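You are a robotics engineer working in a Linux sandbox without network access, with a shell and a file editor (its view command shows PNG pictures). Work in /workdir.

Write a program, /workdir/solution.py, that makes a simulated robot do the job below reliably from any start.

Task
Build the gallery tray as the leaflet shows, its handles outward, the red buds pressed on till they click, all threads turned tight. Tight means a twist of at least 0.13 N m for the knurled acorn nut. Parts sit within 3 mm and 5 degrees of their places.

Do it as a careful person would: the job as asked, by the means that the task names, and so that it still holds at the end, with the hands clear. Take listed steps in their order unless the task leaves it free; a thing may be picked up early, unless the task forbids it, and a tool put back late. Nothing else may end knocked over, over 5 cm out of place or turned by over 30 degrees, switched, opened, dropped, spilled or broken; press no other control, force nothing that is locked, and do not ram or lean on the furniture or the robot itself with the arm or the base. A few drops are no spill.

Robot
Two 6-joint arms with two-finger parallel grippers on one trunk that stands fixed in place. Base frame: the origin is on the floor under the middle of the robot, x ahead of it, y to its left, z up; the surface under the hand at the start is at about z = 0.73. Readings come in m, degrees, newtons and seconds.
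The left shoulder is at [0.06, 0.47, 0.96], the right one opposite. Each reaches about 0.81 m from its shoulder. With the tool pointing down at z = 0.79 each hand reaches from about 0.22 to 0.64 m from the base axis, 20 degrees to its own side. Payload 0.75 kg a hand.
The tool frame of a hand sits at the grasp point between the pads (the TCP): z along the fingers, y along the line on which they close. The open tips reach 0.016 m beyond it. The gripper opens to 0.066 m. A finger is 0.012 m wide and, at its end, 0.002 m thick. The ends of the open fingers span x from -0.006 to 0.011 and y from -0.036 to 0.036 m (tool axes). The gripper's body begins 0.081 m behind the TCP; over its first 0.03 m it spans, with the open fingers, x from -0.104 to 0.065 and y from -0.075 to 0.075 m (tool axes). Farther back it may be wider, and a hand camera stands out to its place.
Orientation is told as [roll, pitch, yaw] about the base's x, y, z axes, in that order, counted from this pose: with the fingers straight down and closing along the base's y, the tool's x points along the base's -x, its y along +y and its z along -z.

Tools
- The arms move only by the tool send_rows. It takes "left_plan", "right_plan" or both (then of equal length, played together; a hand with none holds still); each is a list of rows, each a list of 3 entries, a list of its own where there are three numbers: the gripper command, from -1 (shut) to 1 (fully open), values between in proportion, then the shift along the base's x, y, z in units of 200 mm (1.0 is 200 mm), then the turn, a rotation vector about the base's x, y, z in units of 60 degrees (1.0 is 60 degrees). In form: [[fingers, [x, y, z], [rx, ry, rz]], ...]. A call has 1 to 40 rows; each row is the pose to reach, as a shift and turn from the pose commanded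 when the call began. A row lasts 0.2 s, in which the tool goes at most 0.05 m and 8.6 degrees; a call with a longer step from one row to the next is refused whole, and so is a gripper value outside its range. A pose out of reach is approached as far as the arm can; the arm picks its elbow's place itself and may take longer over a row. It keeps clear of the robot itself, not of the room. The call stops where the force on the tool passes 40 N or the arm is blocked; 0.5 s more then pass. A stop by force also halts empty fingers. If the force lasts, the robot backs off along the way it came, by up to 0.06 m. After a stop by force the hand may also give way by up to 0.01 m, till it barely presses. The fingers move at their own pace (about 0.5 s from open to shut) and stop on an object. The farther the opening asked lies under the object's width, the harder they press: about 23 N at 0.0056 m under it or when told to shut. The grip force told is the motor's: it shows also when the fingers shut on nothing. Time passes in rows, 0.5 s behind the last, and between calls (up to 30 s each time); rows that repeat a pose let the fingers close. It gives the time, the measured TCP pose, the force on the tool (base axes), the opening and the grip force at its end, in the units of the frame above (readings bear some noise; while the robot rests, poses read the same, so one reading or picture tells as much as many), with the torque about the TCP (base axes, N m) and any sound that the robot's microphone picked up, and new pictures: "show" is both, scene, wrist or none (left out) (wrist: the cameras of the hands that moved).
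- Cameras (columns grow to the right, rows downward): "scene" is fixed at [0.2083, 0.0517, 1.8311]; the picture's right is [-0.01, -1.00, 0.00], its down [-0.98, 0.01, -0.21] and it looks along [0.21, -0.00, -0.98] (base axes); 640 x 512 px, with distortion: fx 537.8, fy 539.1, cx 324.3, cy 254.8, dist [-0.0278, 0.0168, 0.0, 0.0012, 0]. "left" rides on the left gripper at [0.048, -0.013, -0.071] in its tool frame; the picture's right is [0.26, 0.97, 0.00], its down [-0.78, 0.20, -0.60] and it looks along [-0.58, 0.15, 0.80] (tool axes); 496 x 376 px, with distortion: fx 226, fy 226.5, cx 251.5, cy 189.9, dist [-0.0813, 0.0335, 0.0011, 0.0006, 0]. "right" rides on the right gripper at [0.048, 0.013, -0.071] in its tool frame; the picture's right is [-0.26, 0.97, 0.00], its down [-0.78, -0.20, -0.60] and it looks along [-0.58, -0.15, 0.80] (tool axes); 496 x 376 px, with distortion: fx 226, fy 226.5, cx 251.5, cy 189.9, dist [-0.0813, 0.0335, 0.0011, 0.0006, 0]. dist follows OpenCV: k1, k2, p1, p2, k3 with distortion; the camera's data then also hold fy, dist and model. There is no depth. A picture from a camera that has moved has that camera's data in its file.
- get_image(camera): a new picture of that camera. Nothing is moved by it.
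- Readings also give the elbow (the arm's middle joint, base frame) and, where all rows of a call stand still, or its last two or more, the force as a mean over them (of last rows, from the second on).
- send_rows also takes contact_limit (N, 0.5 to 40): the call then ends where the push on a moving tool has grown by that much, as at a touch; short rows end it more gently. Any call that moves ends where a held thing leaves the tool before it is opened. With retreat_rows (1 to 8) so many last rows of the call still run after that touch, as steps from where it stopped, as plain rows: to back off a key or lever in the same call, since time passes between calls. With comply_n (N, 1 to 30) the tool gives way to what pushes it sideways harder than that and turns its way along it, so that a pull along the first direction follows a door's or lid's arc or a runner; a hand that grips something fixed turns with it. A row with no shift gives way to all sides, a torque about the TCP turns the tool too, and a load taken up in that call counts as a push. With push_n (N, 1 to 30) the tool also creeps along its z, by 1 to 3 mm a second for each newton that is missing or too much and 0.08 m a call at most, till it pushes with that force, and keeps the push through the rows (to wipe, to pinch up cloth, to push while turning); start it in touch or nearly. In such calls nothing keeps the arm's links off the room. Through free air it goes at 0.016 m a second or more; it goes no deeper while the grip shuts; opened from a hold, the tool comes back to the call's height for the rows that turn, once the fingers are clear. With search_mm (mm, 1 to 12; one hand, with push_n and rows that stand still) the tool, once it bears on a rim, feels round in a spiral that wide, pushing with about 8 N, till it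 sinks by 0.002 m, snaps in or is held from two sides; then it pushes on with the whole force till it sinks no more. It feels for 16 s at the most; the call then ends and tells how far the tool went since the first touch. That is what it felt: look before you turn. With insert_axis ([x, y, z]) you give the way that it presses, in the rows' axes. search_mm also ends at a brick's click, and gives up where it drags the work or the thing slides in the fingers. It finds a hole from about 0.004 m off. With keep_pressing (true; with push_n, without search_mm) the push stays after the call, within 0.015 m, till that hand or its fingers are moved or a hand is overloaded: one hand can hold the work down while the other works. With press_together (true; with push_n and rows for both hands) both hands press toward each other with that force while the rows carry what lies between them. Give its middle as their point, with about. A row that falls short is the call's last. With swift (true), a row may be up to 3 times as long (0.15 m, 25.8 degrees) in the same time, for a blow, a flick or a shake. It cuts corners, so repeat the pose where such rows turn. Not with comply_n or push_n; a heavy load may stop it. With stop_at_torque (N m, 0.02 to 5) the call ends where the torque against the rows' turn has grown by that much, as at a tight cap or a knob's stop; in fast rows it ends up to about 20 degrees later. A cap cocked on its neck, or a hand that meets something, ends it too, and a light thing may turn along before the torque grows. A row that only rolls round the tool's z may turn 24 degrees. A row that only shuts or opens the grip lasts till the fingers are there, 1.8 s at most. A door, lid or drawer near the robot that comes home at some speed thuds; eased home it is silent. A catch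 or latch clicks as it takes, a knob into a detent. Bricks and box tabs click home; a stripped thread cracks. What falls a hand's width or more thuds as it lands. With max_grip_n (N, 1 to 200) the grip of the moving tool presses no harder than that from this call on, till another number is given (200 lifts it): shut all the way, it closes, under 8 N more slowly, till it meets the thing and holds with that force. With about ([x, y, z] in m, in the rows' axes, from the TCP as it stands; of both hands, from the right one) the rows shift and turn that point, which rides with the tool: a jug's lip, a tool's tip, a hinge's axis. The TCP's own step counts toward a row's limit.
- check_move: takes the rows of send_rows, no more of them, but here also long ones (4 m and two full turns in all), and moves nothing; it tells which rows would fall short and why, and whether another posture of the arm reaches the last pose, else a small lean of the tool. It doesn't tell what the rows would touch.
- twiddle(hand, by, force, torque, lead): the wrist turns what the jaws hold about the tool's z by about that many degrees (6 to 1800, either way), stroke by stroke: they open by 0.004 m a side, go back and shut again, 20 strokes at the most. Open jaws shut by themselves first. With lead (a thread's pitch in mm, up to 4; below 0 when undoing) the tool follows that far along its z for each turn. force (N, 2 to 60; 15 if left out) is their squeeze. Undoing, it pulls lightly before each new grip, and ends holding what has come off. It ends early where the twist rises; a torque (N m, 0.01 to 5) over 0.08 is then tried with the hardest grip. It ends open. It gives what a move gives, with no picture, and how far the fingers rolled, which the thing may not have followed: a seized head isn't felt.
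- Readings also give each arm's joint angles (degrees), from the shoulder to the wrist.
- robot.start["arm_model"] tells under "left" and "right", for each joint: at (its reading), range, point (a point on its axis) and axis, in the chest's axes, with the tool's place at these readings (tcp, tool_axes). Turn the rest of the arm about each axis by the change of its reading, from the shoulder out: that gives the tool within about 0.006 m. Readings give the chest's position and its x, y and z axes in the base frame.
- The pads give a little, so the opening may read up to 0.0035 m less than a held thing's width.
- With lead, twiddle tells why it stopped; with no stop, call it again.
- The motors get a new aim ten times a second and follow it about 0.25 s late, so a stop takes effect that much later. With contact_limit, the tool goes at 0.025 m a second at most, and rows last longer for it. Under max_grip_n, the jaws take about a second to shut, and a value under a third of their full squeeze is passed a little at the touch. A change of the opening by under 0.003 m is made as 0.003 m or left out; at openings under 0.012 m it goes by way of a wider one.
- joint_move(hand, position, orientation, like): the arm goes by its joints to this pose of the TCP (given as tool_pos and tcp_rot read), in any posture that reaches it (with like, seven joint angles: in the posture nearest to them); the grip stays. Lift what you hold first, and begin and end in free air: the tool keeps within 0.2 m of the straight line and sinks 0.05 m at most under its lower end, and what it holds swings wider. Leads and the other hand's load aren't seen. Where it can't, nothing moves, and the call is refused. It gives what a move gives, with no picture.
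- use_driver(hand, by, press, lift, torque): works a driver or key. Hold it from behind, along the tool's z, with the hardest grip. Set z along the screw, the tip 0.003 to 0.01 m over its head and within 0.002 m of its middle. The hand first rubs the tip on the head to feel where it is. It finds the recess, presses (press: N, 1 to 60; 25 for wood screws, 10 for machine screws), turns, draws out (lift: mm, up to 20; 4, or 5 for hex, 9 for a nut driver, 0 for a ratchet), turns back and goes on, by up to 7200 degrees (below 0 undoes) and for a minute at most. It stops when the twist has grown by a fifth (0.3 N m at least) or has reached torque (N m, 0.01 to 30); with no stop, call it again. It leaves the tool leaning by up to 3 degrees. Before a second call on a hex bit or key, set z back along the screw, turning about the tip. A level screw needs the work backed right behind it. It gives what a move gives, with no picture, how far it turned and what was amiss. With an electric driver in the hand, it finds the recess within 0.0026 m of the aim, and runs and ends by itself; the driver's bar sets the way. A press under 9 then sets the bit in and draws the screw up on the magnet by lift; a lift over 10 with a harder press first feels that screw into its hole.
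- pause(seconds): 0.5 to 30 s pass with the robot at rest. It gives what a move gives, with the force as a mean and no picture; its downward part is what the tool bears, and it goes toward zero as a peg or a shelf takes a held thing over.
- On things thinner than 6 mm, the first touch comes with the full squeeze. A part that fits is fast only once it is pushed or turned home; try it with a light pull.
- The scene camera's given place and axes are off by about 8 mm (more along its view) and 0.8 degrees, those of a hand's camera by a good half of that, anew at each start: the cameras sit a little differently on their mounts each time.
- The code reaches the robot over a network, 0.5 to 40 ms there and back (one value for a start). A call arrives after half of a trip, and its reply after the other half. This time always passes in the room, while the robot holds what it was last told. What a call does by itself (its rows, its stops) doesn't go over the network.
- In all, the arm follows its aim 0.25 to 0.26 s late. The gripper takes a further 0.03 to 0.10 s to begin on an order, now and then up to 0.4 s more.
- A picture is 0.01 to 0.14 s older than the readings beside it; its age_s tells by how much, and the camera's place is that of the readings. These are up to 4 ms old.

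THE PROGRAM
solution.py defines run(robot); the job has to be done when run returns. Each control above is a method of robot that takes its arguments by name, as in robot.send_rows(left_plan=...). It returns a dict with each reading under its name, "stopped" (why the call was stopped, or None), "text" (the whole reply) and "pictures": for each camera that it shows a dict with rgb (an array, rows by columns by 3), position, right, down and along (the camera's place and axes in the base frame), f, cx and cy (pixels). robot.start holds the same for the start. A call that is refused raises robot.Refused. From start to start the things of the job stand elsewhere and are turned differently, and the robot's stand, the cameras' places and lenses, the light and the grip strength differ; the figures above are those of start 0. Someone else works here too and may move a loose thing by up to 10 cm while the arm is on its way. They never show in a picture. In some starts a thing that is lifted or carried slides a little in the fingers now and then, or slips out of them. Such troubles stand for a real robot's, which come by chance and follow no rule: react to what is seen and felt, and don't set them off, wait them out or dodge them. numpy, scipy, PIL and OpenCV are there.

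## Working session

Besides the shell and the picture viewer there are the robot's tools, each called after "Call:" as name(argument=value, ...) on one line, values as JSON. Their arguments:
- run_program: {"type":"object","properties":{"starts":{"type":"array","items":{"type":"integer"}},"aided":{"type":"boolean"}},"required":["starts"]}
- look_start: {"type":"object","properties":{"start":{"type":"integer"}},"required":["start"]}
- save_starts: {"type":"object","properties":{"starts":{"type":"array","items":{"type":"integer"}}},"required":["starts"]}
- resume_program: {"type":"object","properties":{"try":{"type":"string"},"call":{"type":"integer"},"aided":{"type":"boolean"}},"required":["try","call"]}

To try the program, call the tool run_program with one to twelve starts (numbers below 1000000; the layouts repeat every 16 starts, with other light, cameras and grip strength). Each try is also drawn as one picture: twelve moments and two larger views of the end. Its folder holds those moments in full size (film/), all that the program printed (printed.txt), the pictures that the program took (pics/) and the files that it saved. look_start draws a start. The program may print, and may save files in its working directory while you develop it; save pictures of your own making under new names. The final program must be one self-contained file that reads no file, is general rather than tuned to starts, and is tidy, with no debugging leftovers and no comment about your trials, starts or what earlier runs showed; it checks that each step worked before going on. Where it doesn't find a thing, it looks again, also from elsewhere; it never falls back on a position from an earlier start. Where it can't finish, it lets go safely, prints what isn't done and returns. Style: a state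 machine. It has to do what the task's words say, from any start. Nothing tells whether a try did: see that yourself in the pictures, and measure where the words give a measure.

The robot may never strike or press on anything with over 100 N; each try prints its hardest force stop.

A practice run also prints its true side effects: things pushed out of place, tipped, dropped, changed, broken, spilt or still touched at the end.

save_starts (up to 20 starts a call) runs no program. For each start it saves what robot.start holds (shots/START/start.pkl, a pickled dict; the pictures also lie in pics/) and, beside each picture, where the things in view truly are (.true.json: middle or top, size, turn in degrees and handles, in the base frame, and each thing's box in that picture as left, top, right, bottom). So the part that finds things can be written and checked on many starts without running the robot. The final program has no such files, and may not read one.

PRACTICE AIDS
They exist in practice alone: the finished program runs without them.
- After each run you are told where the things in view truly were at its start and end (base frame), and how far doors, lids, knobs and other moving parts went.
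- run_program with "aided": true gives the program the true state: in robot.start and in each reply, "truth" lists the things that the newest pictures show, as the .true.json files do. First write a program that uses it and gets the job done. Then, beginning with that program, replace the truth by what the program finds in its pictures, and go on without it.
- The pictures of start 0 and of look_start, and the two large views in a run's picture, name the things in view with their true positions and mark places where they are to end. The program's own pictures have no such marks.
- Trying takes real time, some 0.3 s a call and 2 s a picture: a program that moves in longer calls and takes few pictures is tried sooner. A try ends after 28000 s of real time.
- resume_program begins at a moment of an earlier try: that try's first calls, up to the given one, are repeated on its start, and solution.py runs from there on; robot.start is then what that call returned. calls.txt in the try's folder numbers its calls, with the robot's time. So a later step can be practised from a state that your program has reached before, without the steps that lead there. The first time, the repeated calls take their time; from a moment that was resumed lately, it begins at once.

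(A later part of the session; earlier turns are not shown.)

```bash
cd /workdir; cat src/b_models.py src/a_geom.py
```

```text
# ---------------------------------------------------------------- the parts' shapes

(OTHER, FINGER, MAT, FRAME_TOP, FRAME_SIDE, STUD, FLOOR, RIM, RAIL_TOP, RAIL_SIDE, HANDLE_TOP, HANDLE_SIDE, LOOP,
 BALUSTER_SIDE, BALUSTER_END, ROSETTE_FACE, ROSETTE_SIDE, NUT_SIDE, NUT_BASE, NUT_DOME, BUD_SIDE, BUD_BASE,
 HOLE) = range(23)


class Surface:
    """A skin of quads over rows of points (mm), with a picture class for each band between two rows."""

    def __init__(self, rows, classes, spacing=3.):
        rows = np.array(rows, float) * MM
        bands, around = rows.shape[0] - 1, rows.shape[1]
        ahead = np.roll(rows, -1, 1)
        self.quads = np.stack([rows[:-1], ahead[:-1], ahead[1:], rows[1:]], 2).reshape(-1, 4, 3)
        self.normals = unit(np.cross(self.quads[:, 2] - self.quads[:, 0], self.quads[:, 3] - self.quads[:, 1]))
        self.offsets = (self.normals * self.quads.mean(1)).sum(1)
        self.classes = np.repeat(np.broadcast_to(classes, bands), around)
        self.centre = (rows.min((0, 1)) + rows.max((0, 1))) / 2
        self.radius = np.linalg.norm(rows - self.centre, axis=2).max()
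        face = np.arange(bands * around).reshape(bands, around)
        rim = np.pad(face, ((1, 1), (0, 0)), constant_values=-1)
        sides = np.c_[np.r_[rim[:-1].ravel(), face.ravel()], np.r_[rim[1:].ravel(), np.roll(face, 1, 1).ravel()]]
        starts = np.r_[rows.reshape(-1, 3), rows[:-1].reshape(-1, 3)]
        spans = np.r_[ahead.reshape(-1, 3), rows[1:].reshape(-1, 3)] - starts
        pieces = np.ceil(np.linalg.norm(spans, axis=1) / (spacing * MM) - 1e-6).astype(int)
        edge = np.repeat(np.arange(len(spans)), pieces)
        rank = np.arange(len(edge)) - np.repeat(np.cumsum(pieces) - pieces, pieces)
        self.spans = spans[edge] / pieces[edge, None]
        self.points = starts[edge] + self.spans * (rank[:, None] + .5)
        self.sides = sides[edge]

    def outline(self, eye):
        """Which edge pieces are a silhouette or a border between classes from this eye."""
        shown = np.r_[np.where(self.normals @ eye > self.offsets + 1e-7, self.classes, -1), -1][self.sides]
        return shown[:, 0] != shown[:, 1]

    def cast(self, eye, rays):
        """The rays that meet the surface, with the distance and the class of each."""
        to = self.centre - eye
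        reach = to @ to - self.radius ** 2
        near = np.flatnonzero(rays @ to > np.sqrt(reach)) if reach > 0 else np.arange(len(rays))
        height = self.offsets - self.normals @ eye
        front = np.flatnonzero(height < -1e-7)
        if not len(near) or not len(front):
            return near[:0], np.zeros(0), near[:0]
        corners = self.quads[front] - eye
        walls = np.cross(corners, np.roll(corners, -1, 1)).astype('f4')
        picked = rays[near].astype('f4')
        inside = picked @ walls[:, 0].T <= 1e-12
        for k in (1, 2, 3):
            inside &= picked @ walls[:, k].T <= 1e-12
        ray, face = np.nonzero(inside)
        ray, face = near[ray], front[face]
        distance = height[face] / np.minimum((rays[ray] * self.normals[face]).sum(1), -1e-9)
        order = np.argsort(-distance)
        return ray[order], distance[order], self.classes[face[order]]


def lathe(profile, classes, at=(0, 0), around=24):
    """A solid of revolution from (radius, height) pairs that run from below, round the outside, to the top."""
    angles = np.arange(around) * 2 * np.pi / around
    grow = 1 + (1 - np.cos(np.pi / around)) * 2 / 3
    return Surface([np.c_[at[0] + grow * r * np.cos(angles), at[1] + grow * r * np.sin(angles), np.full(around, z)]
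                    for r, z in profile], classes)


def hole(radius, height, at=(0, 0), down=False):
    return lathe([(0, height - .05), (radius, height - .05)] if down else [(radius, height + .05), (0, height + .05)],
                 HOLE, at, 12)


def slab(profile, classes, spacing=3.):
    """The like of a lathe for rounded oblongs: (half length, half width, corner radius, height)."""
    quarter = np.repeat(np.arange(4), 5)
    angles = (quarter + np.tile(np.linspace(0, 1, 5), 4)) * np.pi / 2
    sx, sy = np.array([1, -1, -1, 1])[quarter], np.array([1, 1, -1, -1])[quarter]
    return Surface([np.c_[sx * (a - r) + r * np.cos(angles), sy * (b - r) + r * np.sin(angles), np.full(20, z)]
                    for a, b, r, z in profile], classes, spacing)


def band(outer, inner, low, high, side, top):
    return slab([(*outer, low), (*outer, high), (*inner, high), (*inner, low)], [side, top, side])


def tube(path, radii):
    path = np.array(path, float)
    along = unit(np.gradient(path, axis=0))
    across = unit(np.cross(along[0], along[len(path) // 2]))
    angles = np.arange(10)[:, None] * np.pi / 5
    return Surface([p + r * (np.cos(angles) * across + np.sin(angles) * np.cross(t, across))
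                    for p, t, r in zip(path, along, radii)], LOOP)


def finger(side):
    rows = [[(x, side * y, z) for x, y in ((far, pad), (near, pad), (near, back), (far, back))][::-side]
            for z, far, near, pad, back in ((-25, -15.7, 17, 4.1, 19.9), (16.2, -.72, 9.1, 0, 2.05), (16.2, 4, 4, 1, 1))]
    return Surface([r[::-1] for r in rows], FINGER, 2.)


CORNER_STUDS = [(112, 45), (-112, 45), (-112, -45), (112, -45)]
MIDDLE_STUDS = [(0, 72), (0, -72)]
STUDS = CORNER_STUDS + MIDDLE_STUDS
HALF_LOOP = [(2.2, 26.9, 6.6), (16.3, 25.7, 15.4), (26.9, 19.2, 23.1), (32.1, 11.3, 26.1)]
HALF_BALUSTER = [(0, 0), (8.58, 0), (8.58, 2.5), (5.67, 5.2), (7.64, 10)]
SHAPES = {
    'mat': [slab([(435.4, 160.3, .1, 0), (0, 0, 0, 0)], MAT, 6.)],
    'frame': [band((120.2, 80.2, 12.3), (103.8, 63.8, 5.8), 14.5, 22, FRAME_SIDE, FRAME_TOP)]
    + [lathe([(2.7, 22), (2.7, 66.2), (2.93, 66.5), (2.93, 76.8), (2, 78), (0, 78)], STUD, at, 12)
       for at in CORNER_STUDS]
    + [lathe([(2.6, 22), (2.6, 74.4), (1.5, 75.6), (0, 75.6)], STUD, at, 12) for at in MIDDLE_STUDS]
    + [lathe([(4.7, 0), (8.2, 3), (9.4, 6), (8.2, 9), (5.7, 14.5)], FRAME_SIDE, (x, y), 12)
       for x in (109, -109) for y in (69, -69)],
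    'plate': [slab([(132.6, 92.5, 4.9, 0), (132.6, 92.5, 4.9, 14), (130.5, 90.4, 2.8, 14), (130.5, 90.4, 2.8, 2.5),
                    (0, 0, 0, 2.5)], [RIM, RIM, RIM, FLOOR])] + [hole(3.5, 2.5, at) for at in STUDS],
    'rail': [band((124.85, 79.1, 10.5), (104.4, 64.5, 5), 0, 8, RAIL_SIDE, RAIL_TOP)]
    + [hole(3.4, 8, at) for at in STUDS],
    'handle': [slab([(9.6, 55.1, 8, 0), (9.6, 55.1, 8, 8), (0, 0, 0, 8)], [HANDLE_SIDE, HANDLE_TOP]),
               hole(3.5, 8, (0, 45)), hole(3.5, 8, (0, -45)),
               tube(HALF_LOOP + [(34.6, 0, 27.5)] + [(x, -y, z) for x, y, z in HALF_LOOP[::-1]],
                    [2.9, 3.4, 3.5, 3.9, 4.5, 3.9, 3.5, 3.4, 2.9])],
    'baluster': [lathe(HALF_BALUSTER + [(7.9, 15)] + [(r, 30 - z) for r, z in HALF_BALUSTER[::-1]],
                       [BALUSTER_END] + [BALUSTER_SIDE] * 8 + [BALUSTER_END]), hole(3.9, 30), hole(3.9, 0, down=True)],
    'rosette': [lathe([(0, 0), (11.8, 0), (11.8, 8), (0, 8)], [ROSETTE_FACE, ROSETTE_SIDE, ROSETTE_FACE]),
                hole(3.9, 8), hole(3.9, 0, down=True)],
    'nut': [lathe([(0, 0), (9.1, 0), (9.1, 14.2), (7, 14.2), (5.6, 19.5), (3.6, 22.5), (0, 24.1)],
                  [NUT_BASE, NUT_SIDE] + [NUT_DOME] * 4), hole(4, 0, down=True)],
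    'bud': [lathe([(0, 0), (7.4, 0), (7.9, 4), (7.6, 9), (6.1, 14), (2.9, 18), (0, 20.2)], [BUD_BASE] + [BUD_SIDE] * 5),
            hole(3.6, 0, down=True)],
    'finger+': [finger(1)],
    'finger-': [finger(-1)],
}
CLASSES = {kind: sorted({int(c) for s in shape for c in s.classes} - {HOLE}) for kind, shape in SHAPES.items()}
CLOUDS = {kind: np.concatenate([s.points for s in shape]) for kind, shape in SHAPES.items()}
COUNT = {'frame': 1, 'plate': 1, 'rail': 1, 'handle': 2, 'baluster': 6, 'nut': 4, 'rosette': 2, 'bud': 2}
LARGE = ('plate', 'rail', 'frame', 'handle')
RADIUS = {'baluster': 8.5 * MM, 'nut': 9.1 * MM, 'rosette': 12 * MM, 'bud': 7.9 * MM}
HEIGHT = {'baluster': 30 * MM, 'nut': 24 * MM, 'rosette': 8 * MM, 'bud': 20 * MM}
RESTING_TILTS = {'baluster': (90,), 'nut': (90, 122), 'rosette': (22, 43, 90), 'bud': (90, 110)}
FEET = {kind: np.array([(x * a, y * b, 0) for a in (1, -1) for b in (1, -1)]) * MM for kind, x, y in (
    ('frame', 111, 71), ('plate', 25, 25), ('handle', 9, 12), ('baluster', 4, 4), ('nut', 4, 4), ('rosette', 4, 4),
    ('bud', 4, 4))}
TABLE_TOP = .73
MAT_TOP = .74
BOARD = np.array([438, 164]) * MM


def cast(models, eye, rays):
    """For each ray the distance, class and index of the nearest of the models (kind, R, p) that it meets."""
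    distance, classes, which = np.full(len(rays), 9.), np.zeros(len(rays), int), np.full(len(rays), -1)
    for index, (kind, R, p) in enumerate(models):
        own_eye, own_rays = (eye - p) @ R, rays @ R
        for surface in SHAPES[kind]:
            ray, far, met = surface.cast(own_eye, own_rays)
            nearer = far < distance[ray]
            ray = ray[nearer]
            distance[ray], classes[ray], which[ray] = far[nearer], met[nearer], index
    return distance, classes, which
import base64
import zlib
from collections import Counter, namedtuple
from contextlib import contextmanager
from itertools import product

import cv2
import numpy as np
from scipy.spatial.transform import Rotation

MM = 1e-3
DEG = np.pi / 180
UP = np.array([0., 0., 1.])


# ---------------------------------------------------------------- geometry

def unit(v):
    return v / np.maximum(np.linalg.norm(v, axis=-1, keepdims=True), 1e-12)


def norm(v):
    return float(np.linalg.norm(v))


def turn(vector):
    """Rotation matrix of a rotation vector."""
    return cv2.Rodrigues(np.asarray(vector, float))[0]


def turn_of(R):
    """Rotation vector of a rotation matrix."""
    return Rotation.from_matrix(R).as_rotvec()


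def rot_y(a):
    c, s = np.cos(a), np.sin(a)
    return np.array([[c, 0, s], [0, 1, 0], [-s, 0, c]])


def rot_z(a):
    c, s = np.cos(a), np.sin(a)
    return np.array([[c, -s, 0], [s, c, 0], [0, 0, 1]])


def skew(v):
    return np.array([[0, -v[2], v[1]], [v[2], 0, -v[0]], [-v[1], v[0], 0]])


def swing(a, b):
    """The smallest rotation that takes direction a to direction b."""
    axis = np.cross(a, b)
    if norm(axis) < 1e-9:
        axis = np.cross(a, [.6, .48, .64]) * 1e-9
    return turn(unit(axis) * np.arctan2(norm(axis), a @ b))


def heading(v):
    return np.arctan2(v[1], v[0])


def level(angle):
    """The level direction with this heading."""
    return np.array([np.cos(angle), np.sin(angle), 0.])


def tilt_of(R):
    return np.arccos(np.clip(R[2, 2], -1, 1))
```

```bash
cd /workdir; cat dev.py; cat tt trc rr.py; cat cfg.json
```

```text
"""development harness around core.Job: trace, snapshots for labelling, checkpoints"""
import os,sys,pickle,time,traceback,json,io,copy
os.environ['OMP_NUM_THREADS']=os.environ['OPENBLAS_NUM_THREADS']='1'
sys.path.insert(0,'/workdir')
import numpy as np,cv2,core
from core import *
np.set_printoptions(linewidth=200,suppress=True,precision=1)
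NAME={'frame':'frame','plate':'plate','rail':'rail','handle':'handle','baluster':'balu','nut':'knur','rosette':'rose','bud':'enam'}
class Halt(BaseException): pass
class Proxy:
    def __init__(s,robot,cfg): s.r,s.start,s.Refused,s.n,s.t,s.truth,s.cfg,s.depth=robot,robot.start,robot.Refused,0,robot.start.get('t',0),[],cfg,0;s.f=open('trace.txt','w',buffering=1);s.t0=s.t;s.rows=[]
    def log(s,*a): print(f'{s.n:4d} {s.t:6.1f}','  '*s.depth+' '.join(str(x) for x in a),file=s.f)
    def send_rows(s,**k):
        if s.t-s.t0>s.cfg.get('seconds',1e9): raise Halt('time')
        s.n+=1;r=s.r.send_rows(**k);s.t=r['t'];h='left' if 'left_plan' in k else 'right';s.last=r
        s.rows.append((s.n,k,{a:b for a,b in r.items() if a not in('pictures','truth','text')}))
        if r['stopped'] or 'heard' in r['text']: s.log('!!',r['stopped'],[l for l in r['text'].split('\n') if 'heard' in l])
        return r
    def joint_move(s,**k):
        s.n+=1;r=s.r.joint_move(**k);s.t=r['t'];s.last=r;s.log('joint_move',k['hand'],r['stopped'],r[k['hand']+'_tool_pos'],r[k['hand']+'_tcp_rot']);s.rows.append((s.n,k,{a:b for a,b in r.items() if a not in('pictures','truth','text')}));return r
    def get_image(s,**k):
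        s.n+=1;r=s.r.get_image(**k);s.truth=r.get('truth',[]);s.pic=r['pictures'][k['camera']];return r
def versus(t,truth):
    c=t.p+t.R@((CLOUDS[t.kind].min(0)+CLOUDS[t.kind].max(0))/2);L=[u for u in truth if NAME.get(t.kind,'?') in u['name']]
    if L:
        u=min(L,key=lambda u:norm(u['centre']-c));d=(c-u['centre'])*1e3
        if norm(d)<40: return f"{t.kind}{np.round(d,1)}t{tilt_of(t.R)/DEG:.0f}/{u['tilt']:.0f}"
    return f'{t.kind}?{np.round(c*1e3)}t{tilt_of(t.R)/DEG:.0f}'
def short(a):
    if isinstance(a,Thing): return f'{a.kind}@{np.round(a.p*1e3).astype(int)}'
    if isinstance(a,Hand): return a.side
    if isinstance(a,Seat): return f'seat-{a.kind}{np.round(a.p[:2]*1e3).astype(int)}'
    if isinstance(a,(list,tuple)): return '['+','.join(filter(None,map(short,a)))+']'
    if isinstance(a,np.ndarray): return str(np.round(a*1e3,1)) if a.shape==(3,) else ''
    if isinstance(a,float): return '%.4g'%a
    return str(a) if isinstance(a,(int,str,bool,np.bool_)) else ''
PX=None
def wrap(cls,name,after=None):
    f=getattr(cls,name,None)
    if f is None or hasattr(f,'orig'): return
    def g(self,*a,**k):
        if not after: PX.log(name,short(a))
        PX.depth+=not after
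        try: r=f(self,*a,**k)
        except Setback as e:
            if not getattr(e,'told',0): PX.log('SETBACK',e);e.told=1;checkpoint(JOB,'s')
            raise
        finally: PX.depth-=not after
        if after: after(self,a,k,r)
        elif isinstance(r,(bool,np.bool_)): PX.log(name,'->',r)
        return r
    g.orig=f;setattr(cls,name,g)
def after_go(h,a,k,r):
    R,p=a[-1][:2];F=np.array(PX.last[h.side+'_force'])
    PX.log('go',h.side[0],len(a),short(p),'miss',short(h.p-p),np.round(turn_of(h.R@R.T)/DEG,1),'T'*k.get('touching',0),'op%.1f'%(h.opening*1e3),'Fz%.0f'%F[2],'q',np.round(h.joints/DEG).astype(int))
def after_view(w,a,k,v):
    v.n,v.truth=PX.n,PX.truth
    if PX.cfg.get('snap',1): os.makedirs('snap',exist_ok=True);cv2.imwrite(f'snap/{v.n:04d}.png',PX.pic['rgb'][...,::-1])
def after_in(w,a,k,fits):
    v=a[0];W=w.world;Ts=[W.mat]+W.known()+v.hand.fingers
    key=[t for t in fits if t.parent is v.hand and t.kind in COUNT or t.kind in('frame','plate','rail')]
    PX.log('look',v.hand.side[0],v.n,' '.join(f'{t.kind[:4]}{"*"*(t.parent is v.hand)}:{f.share:.2f}/{f.size:.0f}'+('' if f.taken else 'X')+(f'/s{f.strain:.0f}' if f.strain>15 else '') for t,f in fits.items() if t in key or not f.taken and f.size>15),'|',' '.join(versus(t,v.truth) for t in key if t.parent in W.hands or t.kind=='frame') if v.truth else '')
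    if PX.cfg.get('snap',1):
        d=dict(n=v.n,side=v.hand.side,focal=v.focal,centre=v.centre,lens=v.lens,R=v.R,eye=v.eye,opening=v.opening,joints=v.joints,he=(v.hand.camera.own_R,v.hand.camera.own_p),state=JOB.state,truth=v.truth,errors=v.hand.errors.copy())
        with W.looking_back():
            W.enter(v);d['R'],d['eye']=v.R,v.eye
            d['things']=[dict(id=id(t),kind=t.kind,R=t.R,p=t.p,parent=None if not t.parent else getattr(t.parent,'side','frame'),fit=(fits[t].share,fits[t].size,fits[t].taken,fits[t].present) if t in fits else None) for t in Ts]
        pickle.dump(d,open(f'snap/{v.n:04d}.pkl','wb'))
def checkpoint(job,pre=''):
    w=job.worker;keep=w.robot,w.segmenter,w.views;w.robot=w.segmenter=w.left.robot=w.right.robot=None;w.views=[]
    os.makedirs('ck',exist_ok=True);pickle.dump((job,PX.r.dump() if type(PX.r).__name__=='Mock' else None),open(f'ck/{pre}{PX.n:04d}.pkl','wb'))
    w.robot,w.segmenter,w.views=keep;w.left.robot=w.right.robot=w.robot
def run(robot,cfg=None):
    global PX,JOB
    cfg=cfg or json.load(open('/workdir/cfg.json'));PX=Proxy(robot,cfg);t0=time.time();c0=time.process_time()
    for n in 'survey search find post_watcher grasp pick let_go put_down transfer drag inspect mount attach free_hands lower'.split()+cfg.get('wrap',[]): wrap(Worker,n)
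    for n in 'engage slip_on feel_in push_home'.split(): wrap(Fitting,n)
    for n in 'tighten press_on_top leave'.split(): wrap(Job,n)
    wrap(Hand,'go',after_go);wrap(Worker,'take_view',after_view);wrap(Worker,'take_in',after_in)
    wrap(Hand,'work_fingers',lambda h,a,k,r:PX.log('fingers',short(a),'-> %.1f'%(h.opening*1e3)))
    def landing(h,a,k,r):
        P=h.p+a[0]@h.R.T;J=h.levers(P)[:,:,1];m=P+J*((a[1]-P)[:,2].mean()/J[:,2].mean())-a[1];PX.log('line_up','%.1f'%(np.linalg.norm(m[:,:2],axis=1).max()*1e3),short(m.mean(0)),'h%.1f'%((P-a[1])[:,2].min()*1e3));h.lined=a[:2]
    def sunk(h,a,k,r):
        o,t=getattr(h,'lined',None) or (np.zeros((1,3)),h.p[None]);h.lined=None;PX.log('sink','%.1f'%(a[0]*1e3),'miss %.1f'%((h.p[2]-a[0])*1e3),'off',short((h.p+o@h.R.T-t).mean(0)),'op%.1f'%(h.opening*1e3),'Fz%.0f'%PX.last[h.side+'_force'][2])
    wrap(Hand,'line_up',landing);wrap(Hand,'sink',sunk)
    wrap(Hand,'wiggle',lambda h,a,k,r:PX.log('wiggle','miss',short(h.p-a[1])))
    wrap(Hand,'roll',lambda h,a,k,r:PX.log('roll %.0f'%(a[0]/DEG),'q6 %.0f twist %.3f op %.1f'%(h.joints[5]/DEG,h.twist,h.opening*1e3),short(h.p)))
    wrap(World,'forget',lambda w,a,k,r:PX.log('forget',short(a)));wrap(World,'add',lambda w,a,k,r:PX.log('add',short(r),'t%.0f'%(tilt_of(r.R)/DEG)))
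    if cfg.get('resume'):
        JOB=pickle.load(open(cfg['resume'],'rb'))[0];w=JOB.worker;w.robot=w.left.robot=w.right.robot=PX;w.segmenter=core.Segmenter();PX.n=int(cfg['resume'][-8:-4])
        if cfg.get('patch'): exec(cfg['patch'],dict(globals(),job=JOB))
    else: JOB=Job(PX)
    job=JOB;step=Job.step;S=[];rec=Job.recover;nset=[0]
    def mystep(self):
        if self.state in cfg.get('until',[]): raise Halt('until')
        if nset[0]>=cfg.get('setbacks',99): raise Halt('setbacks')
        checkpoint(self);PX.log('=====',self.state);S.append(f'{self.state[:4]}@{PX.n}');step(self)
    def myrec(self): nset[0]+=1;print(f'  (call {PX.n})');rec(self)
    Job.step,Job.recover=mystep,myrec
    try: job.run()
    except Halt as e: print('HALT',e);checkpoint(job)
    except Exception: traceback.print_exc(file=sys.stdout);PX.log(traceback.format_exc())
    finally: Job.step,Job.recover=step,rec
    pickle.dump(PX.rows,open('rows.pkl','wb'))
    if cfg.get('steps',1): print(' '.join(S))
    print(f'state {job.state} calls {PX.n} sim {PX.t:.0f}s real {time.time()-t0:.0f}s cpu {time.process_time()-c0:.0f}s setbacks {nset[0]}')
    return job
#!/bin/bash
./trc runs/$1 $2 $3 ${4:-150} | grep -v " find \|free_h\|let_go\| pick \|go r\| search" | sed 's/  */ /g; s/\[ /[/g; s/ q \[.*//; s/; the commanded.*//'
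#!/bin/bash
# tr dir from to [width]
awk -v a=$2 -v b=$3 '$1>=a&&$1<=b' $1/trace.txt | cut -c1-${4:-175}
"""rr.py run a b: readings"""
import pickle,numpy as np,sys
np.set_printoptions(precision=1,suppress=True,linewidth=200)
for n,k,r in pickle.load(open(f'runs/{sys.argv[1]}/rows.pkl','rb')):
    if int(sys.argv[2])<=n<=int(sys.argv[3]):
        h='left' if 'left_plan' in k or k.get('hand')=='left' else 'right';rows=k.get(h+'_plan',[[0,[0]*3]])
        print(n,h[0],len(rows),'d',np.array(rows[-1][1])*200,'p',np.array(r[h+'_tool_pos'])*1e3,'rot',np.array(r[h+'_tcp_rot']),'F',np.array(r[h+'_force']),'q',np.delete(r[h+'_joint angles'],2))
{"setbacks":12,"seconds":1700,"steps":0}
```

```bash
cd /workdir; grep -n -i "nut" runs/035_start37/trace.txt | head -40; wc -l runs/035_start37/trace.txt
```

```text
29:  28   41.4   add nut@[ 425 -169  755] t122
30:  28   41.4   add nut@[ 410 -107  749] t88
34:  28   41.4   look r 9 rail:0.94/475 fram:0.77/12 nut:0.34/44X | frame[-0.5  0.8  0.7]t3/3
35:  28   41.4   add nut@[ 322 -164  749] t98
37:  28   41.4   look r 13 rail:0.98/179 nut:0.22/22X | 
43:  28   41.4   add nut@[312  48 750] t82
585: 400  583.2     look r 400 nut:0.50/73X/s16 rail*:0.63/178 | rail[-1.9  2.6 -1.2]t1/0
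599: 408  598.6     look l 408 rail:0.91/308 nut:0.21/34X nut:0.22/38X | 
607: 421  614.3   look l 421 hand:0.44/81X nut:0.20/30X rail*:0.84/254 | rail[-0.9  1.1 -0.2]t1/1
628: 428  627.1     look l 428 rail:0.99/331 nut:0.26/39X nut:0.23/45X nut:0.35/37X | 
635: 436  637.0   forget [nut@[ 410 -107  750]]
743: 511  739.9     add nut@[ 410 -111  750] t86
744: 511  739.9     look l 511 nut:0.34/40X bud:0.45/53X/s33 | 
746: 513  741.3     look l 513 nut:0.31/41X | 
821: 570  808.2 ===== nut
822: 570  808.2 find [nut]
823: 570  808.2 transfer [[nut@[ 413 -158  746],nut@[ 327 -162  750],nut@[315  46 748],nut@[ 410 -109  750]]]
824: 570  808.2   pick [nut@[ 413 -158  746],[left,right],False]
825: 570  808.2     grasp [nut@[ 413 -158  746],[left,right]]
838: 583  837.6     look r 583 plat:0.35/80X rail:0.71/63 fram:0.49/86X/s15 hand:0.26/20X nut*:0.39/46X | frame[-0.4  1.3  0. ]t0/0 nut[-3.   0.6  0.9]t18/20
845: 588  844.3 ===== nut
846: 588  844.3 find [nut]
847: 588  844.3 pick [nut@[379  83 740],[left],True]
848: 588  844.3   grasp [nut@[379  83 740],[left]]
857: 596  860.2 mount [[seat-nut[112  45],seat-nut[-112   45],seat-nut[-112  -45],seat-nut[112 -45]]]
860: 598  866.4     look l 598 plat:0.87/34 rail:0.68/230 fram:0.20/23X balu:0.46/28X bud:0.11/40X nut*:0.58/57 | frame[-1.4  0.7  0. ]t0/0 nut[-2.1  0.7 -0.9]t3/1
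862: 600  868.0     look l 600 plat:0.90/30 rail:0.71/194 fram:0.04/19X hand:0.45/141X bud:0.19/36X nut*:0.62/51 | frame[-1.2  0.5  0. ]t0/0 nut[-1.8  1.2 -1.4]t5/0
874: 613  888.8 attach [nut@[467 492 813],seat-nut[112  45]]
876: 614  890.0 tighten [seat-nut[112  45]]
890: 627  916.6   leave [seat-nut[112  45]]
895: 630  919.3     look l 630 plat:0.00/71X rail:0.03/256X fram:0.00/14X hand:0.00/122X nut:0.00/44X balu:0.00/25X bud:0.16/34X | frame[-21.2   9.5   0. ]t0/0
896: 630  919.3     forget [nut@[469 493 810]]
897: 630  919.3     SETBACK the nut is not on its stud
902: 632  921.9 ===== nut
927: 644  947.3 ===== nut
928: 644  947.3 find [nut]
929: 644  947.3 transfer [[nut@[ 325 -161  751],nut@[315  46 748],nut@[ 411 -109  750]]]
930: 644  947.3   pick [nut@[315  46 748],[left,right],False]
931: 644  947.3     grasp [nut@[315  46 748],[left,right]]
933: 646  955.7       look l 646 nut:0.19/27X | 
1066 runs/035_start37/trace.txt
```

```bash
cd /workdir; ./tt 035_start37 588 632 170; python rr.py 035_start37 612 628
```

```text
 588 844.3 ===== nut
 588 844.3 grasp [nut@[379 83 740],[left]]
 590 853.9 go l 2 [379.7 83.6 791.9] miss [0.2 1.8 2. ] [0.4 -0.8 -0.4] op31.3 Fz2
 591 853.9 look l 591 plat:0.58/30 rail:0.25/40X balu:0.37/21X bud:0.13/29X | 
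 592 855.7 go l 1 [378.8 81.3 791.9] miss [-0.4 0.3 1.3] [0. -0. 0.1] op31.3 Fz2
 593 857.3 go l 1 [378.8 81.3 762.9] miss [-1.7 2.1 -0.7] [0.3 0.2 0.2] op31.3 Fz2
 594 858.2 line_up 0.3 [-0.3 0.2 0. ] h4.1
 595 859.3 sink 757.9 miss -0.0 off [-0.1 0.2 -0. ] op31.3 Fz2
 596 860.2 fingers [] -> 16.6
 596 860.2 mount [[seat-nut[112 45],seat-nut[-112 45],seat-nut[-112 -45],seat-nut[112 -45]]]
 596 860.2 engage []
 597 866.4 go l 3 [469.3 494.2 863. ] miss [2.8 -0.6 0.5] [-0.4 0.3 0.4] op16.5 Fz2
 598 866.4 look l 598 plat:0.87/34 rail:0.68/230 fram:0.20/23X balu:0.46/28X bud:0.11/40X nut*:0.58/57 | frame[-1.4 0.7 0. ]t0/0 nut[-2.1 0.7 -0.9]t3/1
 599 868.0 go l 1 [468.3 493.7 848.6] miss [1.2 -1.1 0.6] [-0.1 0.5 0.1] op16.5 Fz2
 600 868.0 look l 600 plat:0.90/30 rail:0.71/194 fram:0.04/19X hand:0.45/141X bud:0.19/36X nut*:0.62/51 | frame[-1.2 0.5 0. ]t0/0 nut[-1.8 1.2 -1.4]t5/0
 600 868.0 feel_in [0]
 601 869.6 go l 1 [466.6 490.4 841. ] miss [0.4 -2.5 0.3] [-0.1 0.6 -0.1] op16.5 Fz2
 602 870.5 line_up 0.7 [-0.6 -0.3 0. ] h4.0
 603 872.0 sink 832.0 miss 4.0 off [-2.6 -0.5 -1. ] op16.5 Fz6
 604 873.1 go l 1 [468.3 493.5 839.5] miss [-1.1 -0.5 0.6] [-0.1 0.6 0.4] op16.5 Fz-3
 609 877.7 line_up 1.3 [-1.3 -0.3 0. ] h3.8
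 610 879.2 sink 830.0 miss 5.8 off [-2.4 -1.6 -1.2] op16.5 Fz6
 611 885.0 wiggle miss [-1.6 -1.3 -4.6]
 611 885.0 feel_in -> True
 611 885.0 engage -> True
 612 888.1 roll 308 q6 -158 twist 0.127 op 16.5 [466.9 492. 831.7]
 613 888.8 attach [nut@[467 492 813],seat-nut[112 45]]
 614 890.0 fingers [0.0245] -> 24.6
 614 890.0 tighten [seat-nut[112 45]]
 615 893.3 roll -317 q6 158 twist -0.081 op 24.6 [466.8 491.3 833.1]
 616 894.2 go l 1 [468.9 493.1 828.7] miss [0.4 -0.7 0.7] [-0.5 0.3 0.2] T op24.4 Fz3
 617 895.1 fingers [] -> 16.5
 618 899.6 roll 316 q6 -158 twist 0.086 op 16.5 [467.6 493.2 828.1]
 619 900.6 fingers [0.0245] -> 24.4
 620 903.9 roll -316 q6 157 twist -0.086 op 24.4 [465.1 489.2 826.6]
 621 904.8 go l 1 [468.9 493.1 828.7] miss [2.1 -0.9 2.8] [-0.5 0.2 0.1] T op24.4 Fz-1
 622 905.5 fingers [] -> 16.5
 623 910.1 roll 316 q6 -158 twist 0.073 op 16.6 [468.6 494.5 831.1]
 624 911.0 fingers [0.0245] -> 24.6
 625 914.4 roll -316 q6 158 twist -0.058 op 24.6 [472.3 494.4 839. ]
 626 915.7 go l 1 [468.9 493.1 828.7] miss [0.7 -1. 0.5] [-0.2 -0.1 0.1] T op24.6 Fz2
 627 916.6 fingers [] -> 0.0
 627 916.6 leave [seat-nut[112 45]]
 628 917.8 fingers [0.007] -> 6.0
 629 919.3 go l 1 [467.1 491.8 866.2] miss [0.5 -0.2 0.3] [-0.1 0.3 -0. ] op6.0 Fz-4
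 630 919.3 forget [frame@[510 380 740]]
 630 919.3 look l 630 plat:0.00/71X rail:0.03/256X fram:0.00/14X hand:0.00/122X nut:0.00/44X balu:0.00/25X bud:0.16/34X | frame[-21.2 9.5 0. ]t0/0
 630 919.3 forget [nut@[469 493 810]]
 630 919.3 SETBACK the nut is not on its stud
 631 920.4 fingers [0.013] -> 13.0
 632 921.9 go l 1 [467.9 491.4 901.3] miss [1.5 0.1 2. ] [-0.1 0.1 -0.1] op13.0 Fz-3
 632 921.9 ===== nut
612 l 13 d [0 0 0] p [467.6 491.2 831.7] rot [   1.3   -2.8 -152.3] F [-2.7 -2.9 -3.1] q [  -4.1   23.6  103.2    2.7   55.2 -158. ]
613 l 1 d [ 0.5 -3.4  2. ] p [467.3 491.1 831.7] rot [   1.4   -3.  -152.5] F [-1.7  0.  -4.2] q [  -4.1   23.7  103.1    3.    55.4 -158.4]
614 l 1 d [0 0 0] p [467.3 489.5 832. ] rot [   1.8   -3.2 -152.4] F [-3.4 -0.1 -0.3] q [  -4.2   23.7  103.1    3.5   55.4 -158.6]
615 l 14 d [0 0 0] p [467.6 490.5 833.1] rot [  3.2  -1.3 163.4] F [-4.1 -0.8  0.1] q [ -4.1  23.6 102.9   3.1  55.8 157.5]
616 l 2 d [-1.9 -1.5 -7.8] p [470.  491.7 829.3] rot [  2.3  -1.  162.9] F [0.7 0.7 2.8] q [ -3.9  24.1 102.9   2.2  54.7 157.7]
617 l 1 d [0 0 0] p [470.  491.1 829.1] rot [  2.   -1.1 162.8] F [-0.5  0.5  3.8] q [ -3.7  24.1 102.9   1.8  54.7 158.1]
618 l 14 d [0 0 0] p [468.3 492.5 828. ] rot [   1.2   -2.2 -152.1] F [-1.4  0.1 -0.1] q [  -4.1   23.9  103.6    2.5   54.  -157.7]
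619 l 1 d [0 0 0] p [467.6 491.2 828. ] rot [   1.1   -2.4 -152.9] F [-1.9 -0.4  0.9] q [  -3.9   23.9  103.6    2.4   54.3 -158.2]
620 l 14 d [0 0 0] p [465.7 488.6 826.6] rot [  2.3  -1.5 161.9] F [-2.4 -0.7  1.5] q [ -3.4  24.  103.7   2.   54.5 157.3]
621 l 2 d [ 8.5  5.3 13.4] p [471.7 491.5 831.4] rot [  2.2  -0.9 162.9] F [-1.9 -0.8 -1.4] q [ -3.8  24.1 102.5   2.2  55.1 157.7]
622 l 1 d [0 0 0] p [471.8 491.3 831.5] rot [  2.1  -0.9 162.8] F [-1.8 -1.2 -0.6] q [ -3.7  24.1 102.5   2.   55.  157.9]
623 l 14 d [0 0 0] p [469.3 493.8 831. ] rot [   1.3   -2.  -151.9] F [-2.5 -0.7 -3.6] q [  -4.3   23.6  103.4    2.4   54.3 -157.6]
624 l 1 d [0 0 0] p [471.3 493.9 833.1] rot [   1.5   -1.8 -152.3] F [-1.6 -0.1 -2.4] q [  -4.3   23.6  103.     2.5   54.5 -158.2]
625 l 14 d [0 0 0] p [473.  493.7 838.7] rot [  1.5   0.3 162.9] F [-5.4 -0.7  0.2] q [ -4.   22.7 103.    1.9  54.5 157.7]
626 l 4 d [ -8.5  -5.3 -13.4] p [470.3 491.5 829.1] rot [  1.9  -0.7 162.9] F [ 0.7 -0.4  1.8] q [ -3.7  23.9 103.2   1.9  54.1 158. ]
627 l 1 d [0 0 0] p [468.5 491.2 827.1] rot [  2.1  -1.2 162.9] F [-1.1  0.4  1.9] q [ -3.7  24.2 103.2   1.9  54.4 158. ]
628 l 1 d [0 0 0] p [467.7 491.1 827.1] rot [  2.1  -1.4 162.9] F [-1.3  0.3  0.9] q [ -3.7  24.2 103.2   1.9  54.6 158. ]
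```

```bash
cd /workdir; grep -n "SETBACK\|!!" runs/035_start41/trace.txt | cut -c1-170; ./tt 035_start41 560 690 150 | grep -v "add \|forget" | head -150
```

```text
412: 276  406.7       SETBACK the bud is not where it was
434: 289  428.7     !! stopped in row 4 (right hand): the held thing left the tool; the commanded pose is now the measured one []
435: 289  428.7     SETBACK stopped in row 4 (right hand): the held thing left the tool; the commanded pose is now the measured one
463: 305  452.5     !! stopped in row 4 (right hand): the held thing left the tool; the commanded pose is now the measured one []
464: 305  452.5     SETBACK stopped in row 4 (right hand): the held thing left the tool; the commanded pose is now the measured one
491: 320  475.4     !! stopped in row 4 (right hand): the held thing left the tool; the commanded pose is now the measured one []
492: 320  475.4     SETBACK stopped in row 4 (right hand): the held thing left the tool; the commanded pose is now the measured one
793: 538  823.2   !! stopped in row 5 (left hand): the torque grew by the amount asked; the commanded pose is now the measured one []
818: 561  855.2       SETBACK the fingers did not close on the nut
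837: 577  880.4       SETBACK the fingers did not close on the nut
866: 603  923.4       SETBACK the fingers did not close on the nut
885: 619  948.1       SETBACK the fingers did not close on the nut
927: 648 1002.2     !! stopped in row 25 (left hand): the held thing left the tool; the commanded pose is now the measured one []
928: 648 1002.2     SETBACK stopped in row 25 (left hand): the held thing left the tool; the commanded pose is now the measured one
950: 665 1031.3       SETBACK the fingers did not close on the nut
954: 667 1033.0     SETBACK the arm fell short of its aim
958: 669 1035.9     SETBACK the arm fell short of its aim
962: 671 1038.3     !! stopped in row 2 (right hand): the force on the tool passed its limit at 40 N (the readings are from after the stop); the commanded pose is now the
963: 671 1038.3     SETBACK stopped in row 2 (right hand): the force on the tool passed its limit at 40 N (the readings are from after the stop); the commanded pose is no
969: 672 1040.7       SETBACK the arm fell short of its aim
973: 674 1042.3     SETBACK the arm fell short of its aim
977: 676 1044.0     !! stopped in row 2 (right hand): the force on the tool passed its limit at 50 N (the readings are from after the stop); the commanded pose is now the
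978: 676 1044.0     SETBACK stopped in row 2 (right hand): the force on the tool passed its limit at 50 N (the readings are from after the stop); the commanded pose is no
982: 678 1046.6     SETBACK the arm fell short of its aim
988: 679 1048.5       !! stopped in row 3 (right hand): the force on the tool passed its limit at 77 N (the readings are from after the stop) (hand on the robot's body); 
989: 679 1048.5       SETBACK stopped in row 3 (right hand): the force on the tool passed its limit at 77 N (the readings are from after the stop) (hand on the robot's bo
993: 681 1055.3     SETBACK the arm fell short of its aim
997: 683 1062.4     SETBACK the arm fell short of its aim
1001: 685 1068.7     SETBACK the arm fell short of its aim
 560 854.3 fingers [] -> 0.0
 561 855.2 fingers [0.0312] -> 28.4
 561 855.2 SETBACK the fingers did not close on the nut
 562 856.1 fingers [0.0354] -> 31.9
 563 858.1 ===== nut
 563 858.1 transfer [[nut@[288 114 745],nut@[405 -213 750],nut@[283 -357 739]]]
 563 858.1 grasp [nut@[283 -357 739],[left,right]]
 565 865.1 look r 565 fing*:0.41/45X | 
 573 874.4 line_up 41.9 [-41.1 -7.9 0. ] h26.4
 575 878.5 sink 751.8 miss 1.1 off [-73.1 1. 2.7] op31.4 Fz2
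 576 879.5 fingers [] -> 0.0
 577 880.4 fingers [0.0312] -> 31.0
 577 880.4 SETBACK the fingers did not close on the nut
 578 881.4 fingers [0.038] -> 38.0
 579 883.3 ===== nut
 579 883.3 transfer [[nut@[288 114 745],nut@[405 -213 751],nut@[283 -357 740]]]
 579 883.3 grasp [nut@[405 -213 751],[left,right]]
 581 891.4 look r 581 | 
 583 896.0 look r 583 nut:0.48/72X | 
 585 900.2 look r 585 fing*:0.23/51X nut:0.39/52X | 
 587 905.0 look r 587 nut:0.18/72X | 
 589 907.0 look r 589 bud:0.27/23X | 
 591 910.3 look r 591 | 
 599 919.2 line_up 32.0 [-25.3 -19.7 0. ] h-1.7
 601 921.1 sink 757.7 miss 0.7 off [-41.2 -30. -2.6] op31.0 Fz2
 602 922.0 fingers [] -> 0.0
 603 923.4 fingers [0.0312] -> 31.0
 603 923.4 SETBACK the fingers did not close on the nut
 604 924.1 fingers [0.038] -> 38.0
 605 926.1 ===== nut
 605 926.1 transfer [[nut@[288 114 745],nut@[405 -216 751],nut@[283 -357 740]]]
 605 926.1 grasp [nut@[283 -357 740],[left,right]]
 607 933.2 look r 607 fing*:0.48/45X | 
 615 942.3 line_up 42.8 [-42.1 -7.7 0. ] h25.8
 617 946.2 sink 753.0 miss 1.0 off [-75.6 0.6 2.5] op31.0 Fz2
 618 947.1 fingers [] -> 0.0
 619 948.1 fingers [0.0312] -> 31.0
 619 948.1 SETBACK the fingers did not close on the nut
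 620 949.0 fingers [0.038] -> 38.0
 621 951.0 ===== nut
 621 951.0 transfer [[nut@[288 114 745],nut@[405 -216 751],nut@[284 -358 741]]]
 621 951.0 grasp [nut@[288 114 745],[left,right]]
 623 962.1 go l 2 [300.9 121.9 779.8] miss [1.5 3.2 4. ] [0.5 -1.4 0.1] op31.1 Fz3
 624 962.1 look l 624 plat:0.20/29X fram:0.81/12 | frame[-0.3 1.2 0. ]t0/0
 625 963.6 go l 1 [300.1 121.4 781. ] miss [2.2 1.2 -0.6] [0.4 -1.2 0.1] op31.1 Fz-0
 626 965.2 go l 1 [300.1 121.4 756.5] miss [3.6 0.4 4.7] [0.2 -1.6 0.4] op31.1 Fz2
 627 966.2 go l 1 [300.1 121.4 756.5] miss [4.1 0.3 4.9] [0.1 -1.7 0.3] op31.1 Fz2
 629 968.1 line_up 0.5 [-0.3 -0.4 0. ] h10.0
 631 970.8 sink 751.5 miss -0.0 off [-0.9 1.4 -0.3] op31.1 Fz1
 632 971.8 fingers [] -> 17.2
 632 971.8 put_down [left]
 633 976.4 go l 3 [354.1 122. 782.5] miss [-0.2 0.2 1.4] [-0.4 -0.2 -0. ] op17.2 Fz2
 634 976.4 look l 634 plat:0.88/56 rail:0.43/61X fram:0.08/29X hand:0.34/94X/s26 nut:0.42/40X rose:0.00/23X balu:0.44/17X nut*:0.21/70X | frame[-
 635 978.4 go l 1 [354. 122. 764.5] miss [0.7 -0.1 2.7] [-0.1 -0.2 0. ] op17.2 Fz1
 636 979.9 go l 1 [354. 122. 758.5] miss [1.1 -2. 4.5] [-0.7 -0.3 0.1] T op17.2 Fz1
 637 980.9 fingers [0.0272] -> 27.1
 638 982.4 go l 1 [356.2 119.3 797.9] miss [-0.2 -0.5 1.5] [-0.3 -0.2 -0.4] op27.1 Fz-4
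 639 982.4 look l 639 plat:0.62/82 rail:0.39/91X fram:0.05/34X hand:0.23/100X/s16 nut:0.22/34X balu:0.18/17X | frame[-0.3 1.1 0. ]t0/0
 639 982.4 ===== nut
 639 982.4 transfer [[nut@[349 115 749],nut@[405 -216 751],nut@[284 -358 741]]]
 639 982.4 grasp [nut@[349 115 749],[left,right]]
 640 988.9 go l 3 [362.2 122.7 785.6] miss [-2.3 0. 1.5] [-0.2 0.1 0.8] op31.1 Fz3
 641 988.9 look l 641 plat:0.98/59 fram:0.41/8X | frame[-0.4 1.2 0. ]t0/0
 642 990.5 go l 1 [362.1 122.3 786.2] miss [-0.8 -0.3 1.2] [-0.1 0.1 0.4] op31.1 Fz1
 643 991.8 go l 1 [362.1 122.3 764.8] miss [0.4 -2.3 2.8] [-0.5 -0.1 0.8] op31.1 Fz2
 644 992.8 line_up 0.9 [-0.1 -0.9 0. ] h7.0
 646 995.3 sink 759.8 miss -0.4 off [0.2 -1.1 -0.4] op31.1 Fz2
 647 996.2 fingers [] -> 17.2
 647 996.2 put_down [left]
 648 1002.2 !! stopped in row 25 (left hand): the held thing left the tool
 648 1002.2 SETBACK stopped in row 25 (left hand): the held thing left the tool
 648 1002.2 lower [left]
 649 1003.2 fingers [0.007] -> 6.0
 650 1005.1 go l 1 [354. 100.9 858.6] miss [0.8 -3.5 2.3] [0.2 0.2 -0.6] op6.0 Fz-4
 650 1005.1 ===== nut
 650 1005.1 transfer [[nut@[405 -216 751],nut@[284 -358 741]]]
 650 1005.1 grasp [nut@[284 -358 741],[left,right]]
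 651 1010.6 go l 2 [310. 460. 950.] miss [1.2 -5. 3.4] [-1.1 1. 0.4] op6.0 Fz0
 653 1016.3 look r 653 fing*:0.23/45X | 
 661 1025.5 line_up 48.4 [-47.4 -9.5 0. ] h23.4
 663 1029.4 sink 752.3 miss 1.4 off [-83. -2. 2.9] op31.0 Fz2
 664 1030.3 fingers [] -> 0.0
 665 1031.3 fingers [0.0312] -> 31.0
 665 1031.3 SETBACK the fingers did not close on the nut
 666 1032.0 fingers [0.038] -> 38.0
 667 1033.0 SETBACK the arm fell short of its aim
 668 1034.8 fingers [0.045] -> 45.0
 669 1035.9 SETBACK the arm fell short of its aim
 670 1037.5 fingers [0.052] -> 52.0
 671 1038.3 !! stopped in row 2 (right hand): the force on the tool passed its limit at 40 N (the readings are from after the stop)
 671 1038.3 SETBACK stopped in row 2 (right hand): the force on the tool passed its limit at 40 N (the readings are from after the stop); the comm
 671 1038.3 ===== nut
 671 1038.3 transfer [[nut@[405 -216 751],nut@[283 -357 741]]]
 671 1038.3 grasp [nut@[405 -216 751],[left,right]]
 672 1040.7 SETBACK the arm fell short of its aim
 673 1041.6 fingers [0.0386] -> 38.6
 674 1042.3 SETBACK the arm fell short of its aim
 675 1043.1 fingers [0.0456] -> 45.6
 676 1044.0 !! stopped in row 2 (right hand): the force on the tool passed its limit at 50 N (the readings are from after the stop)
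 676 1044.0 SETBACK stopped in row 2 (right hand): the force on the tool passed its limit at 50 N (the readings are from after the stop); the comm
 677 1045.8 fingers [0.0514] -> 50.0
 678 1046.6 SETBACK the arm fell short of its aim
 678 1046.6 ===== nut
 678 1046.6 transfer [[nut@[405 -216 751],nut@[283 -357 741]]]
 678 1046.6 grasp [nut@[283 -357 741],[left,right]]
 679 1048.5 !! stopped in row 3 (right hand): the force on the tool passed its limit at 77 N (the readings are from after the stop) (hand on the
 679 1048.5 SETBACK stopped in row 3 (right hand): the force on the tool passed its limit at 77 N (the readings are from after the stop) (hand o
 680 1054.5 fingers [0.034] -> 29.9
 681 1055.3 SETBACK the arm fell short of its aim
 682 1061.7 fingers [0.0369] -> 31.9
 683 1062.4 SETBACK the arm fell short of its aim
 684 1068.0 fingers [0.039] -> 33.4
 685 1068.7 SETBACK the arm fell short of its aim
```

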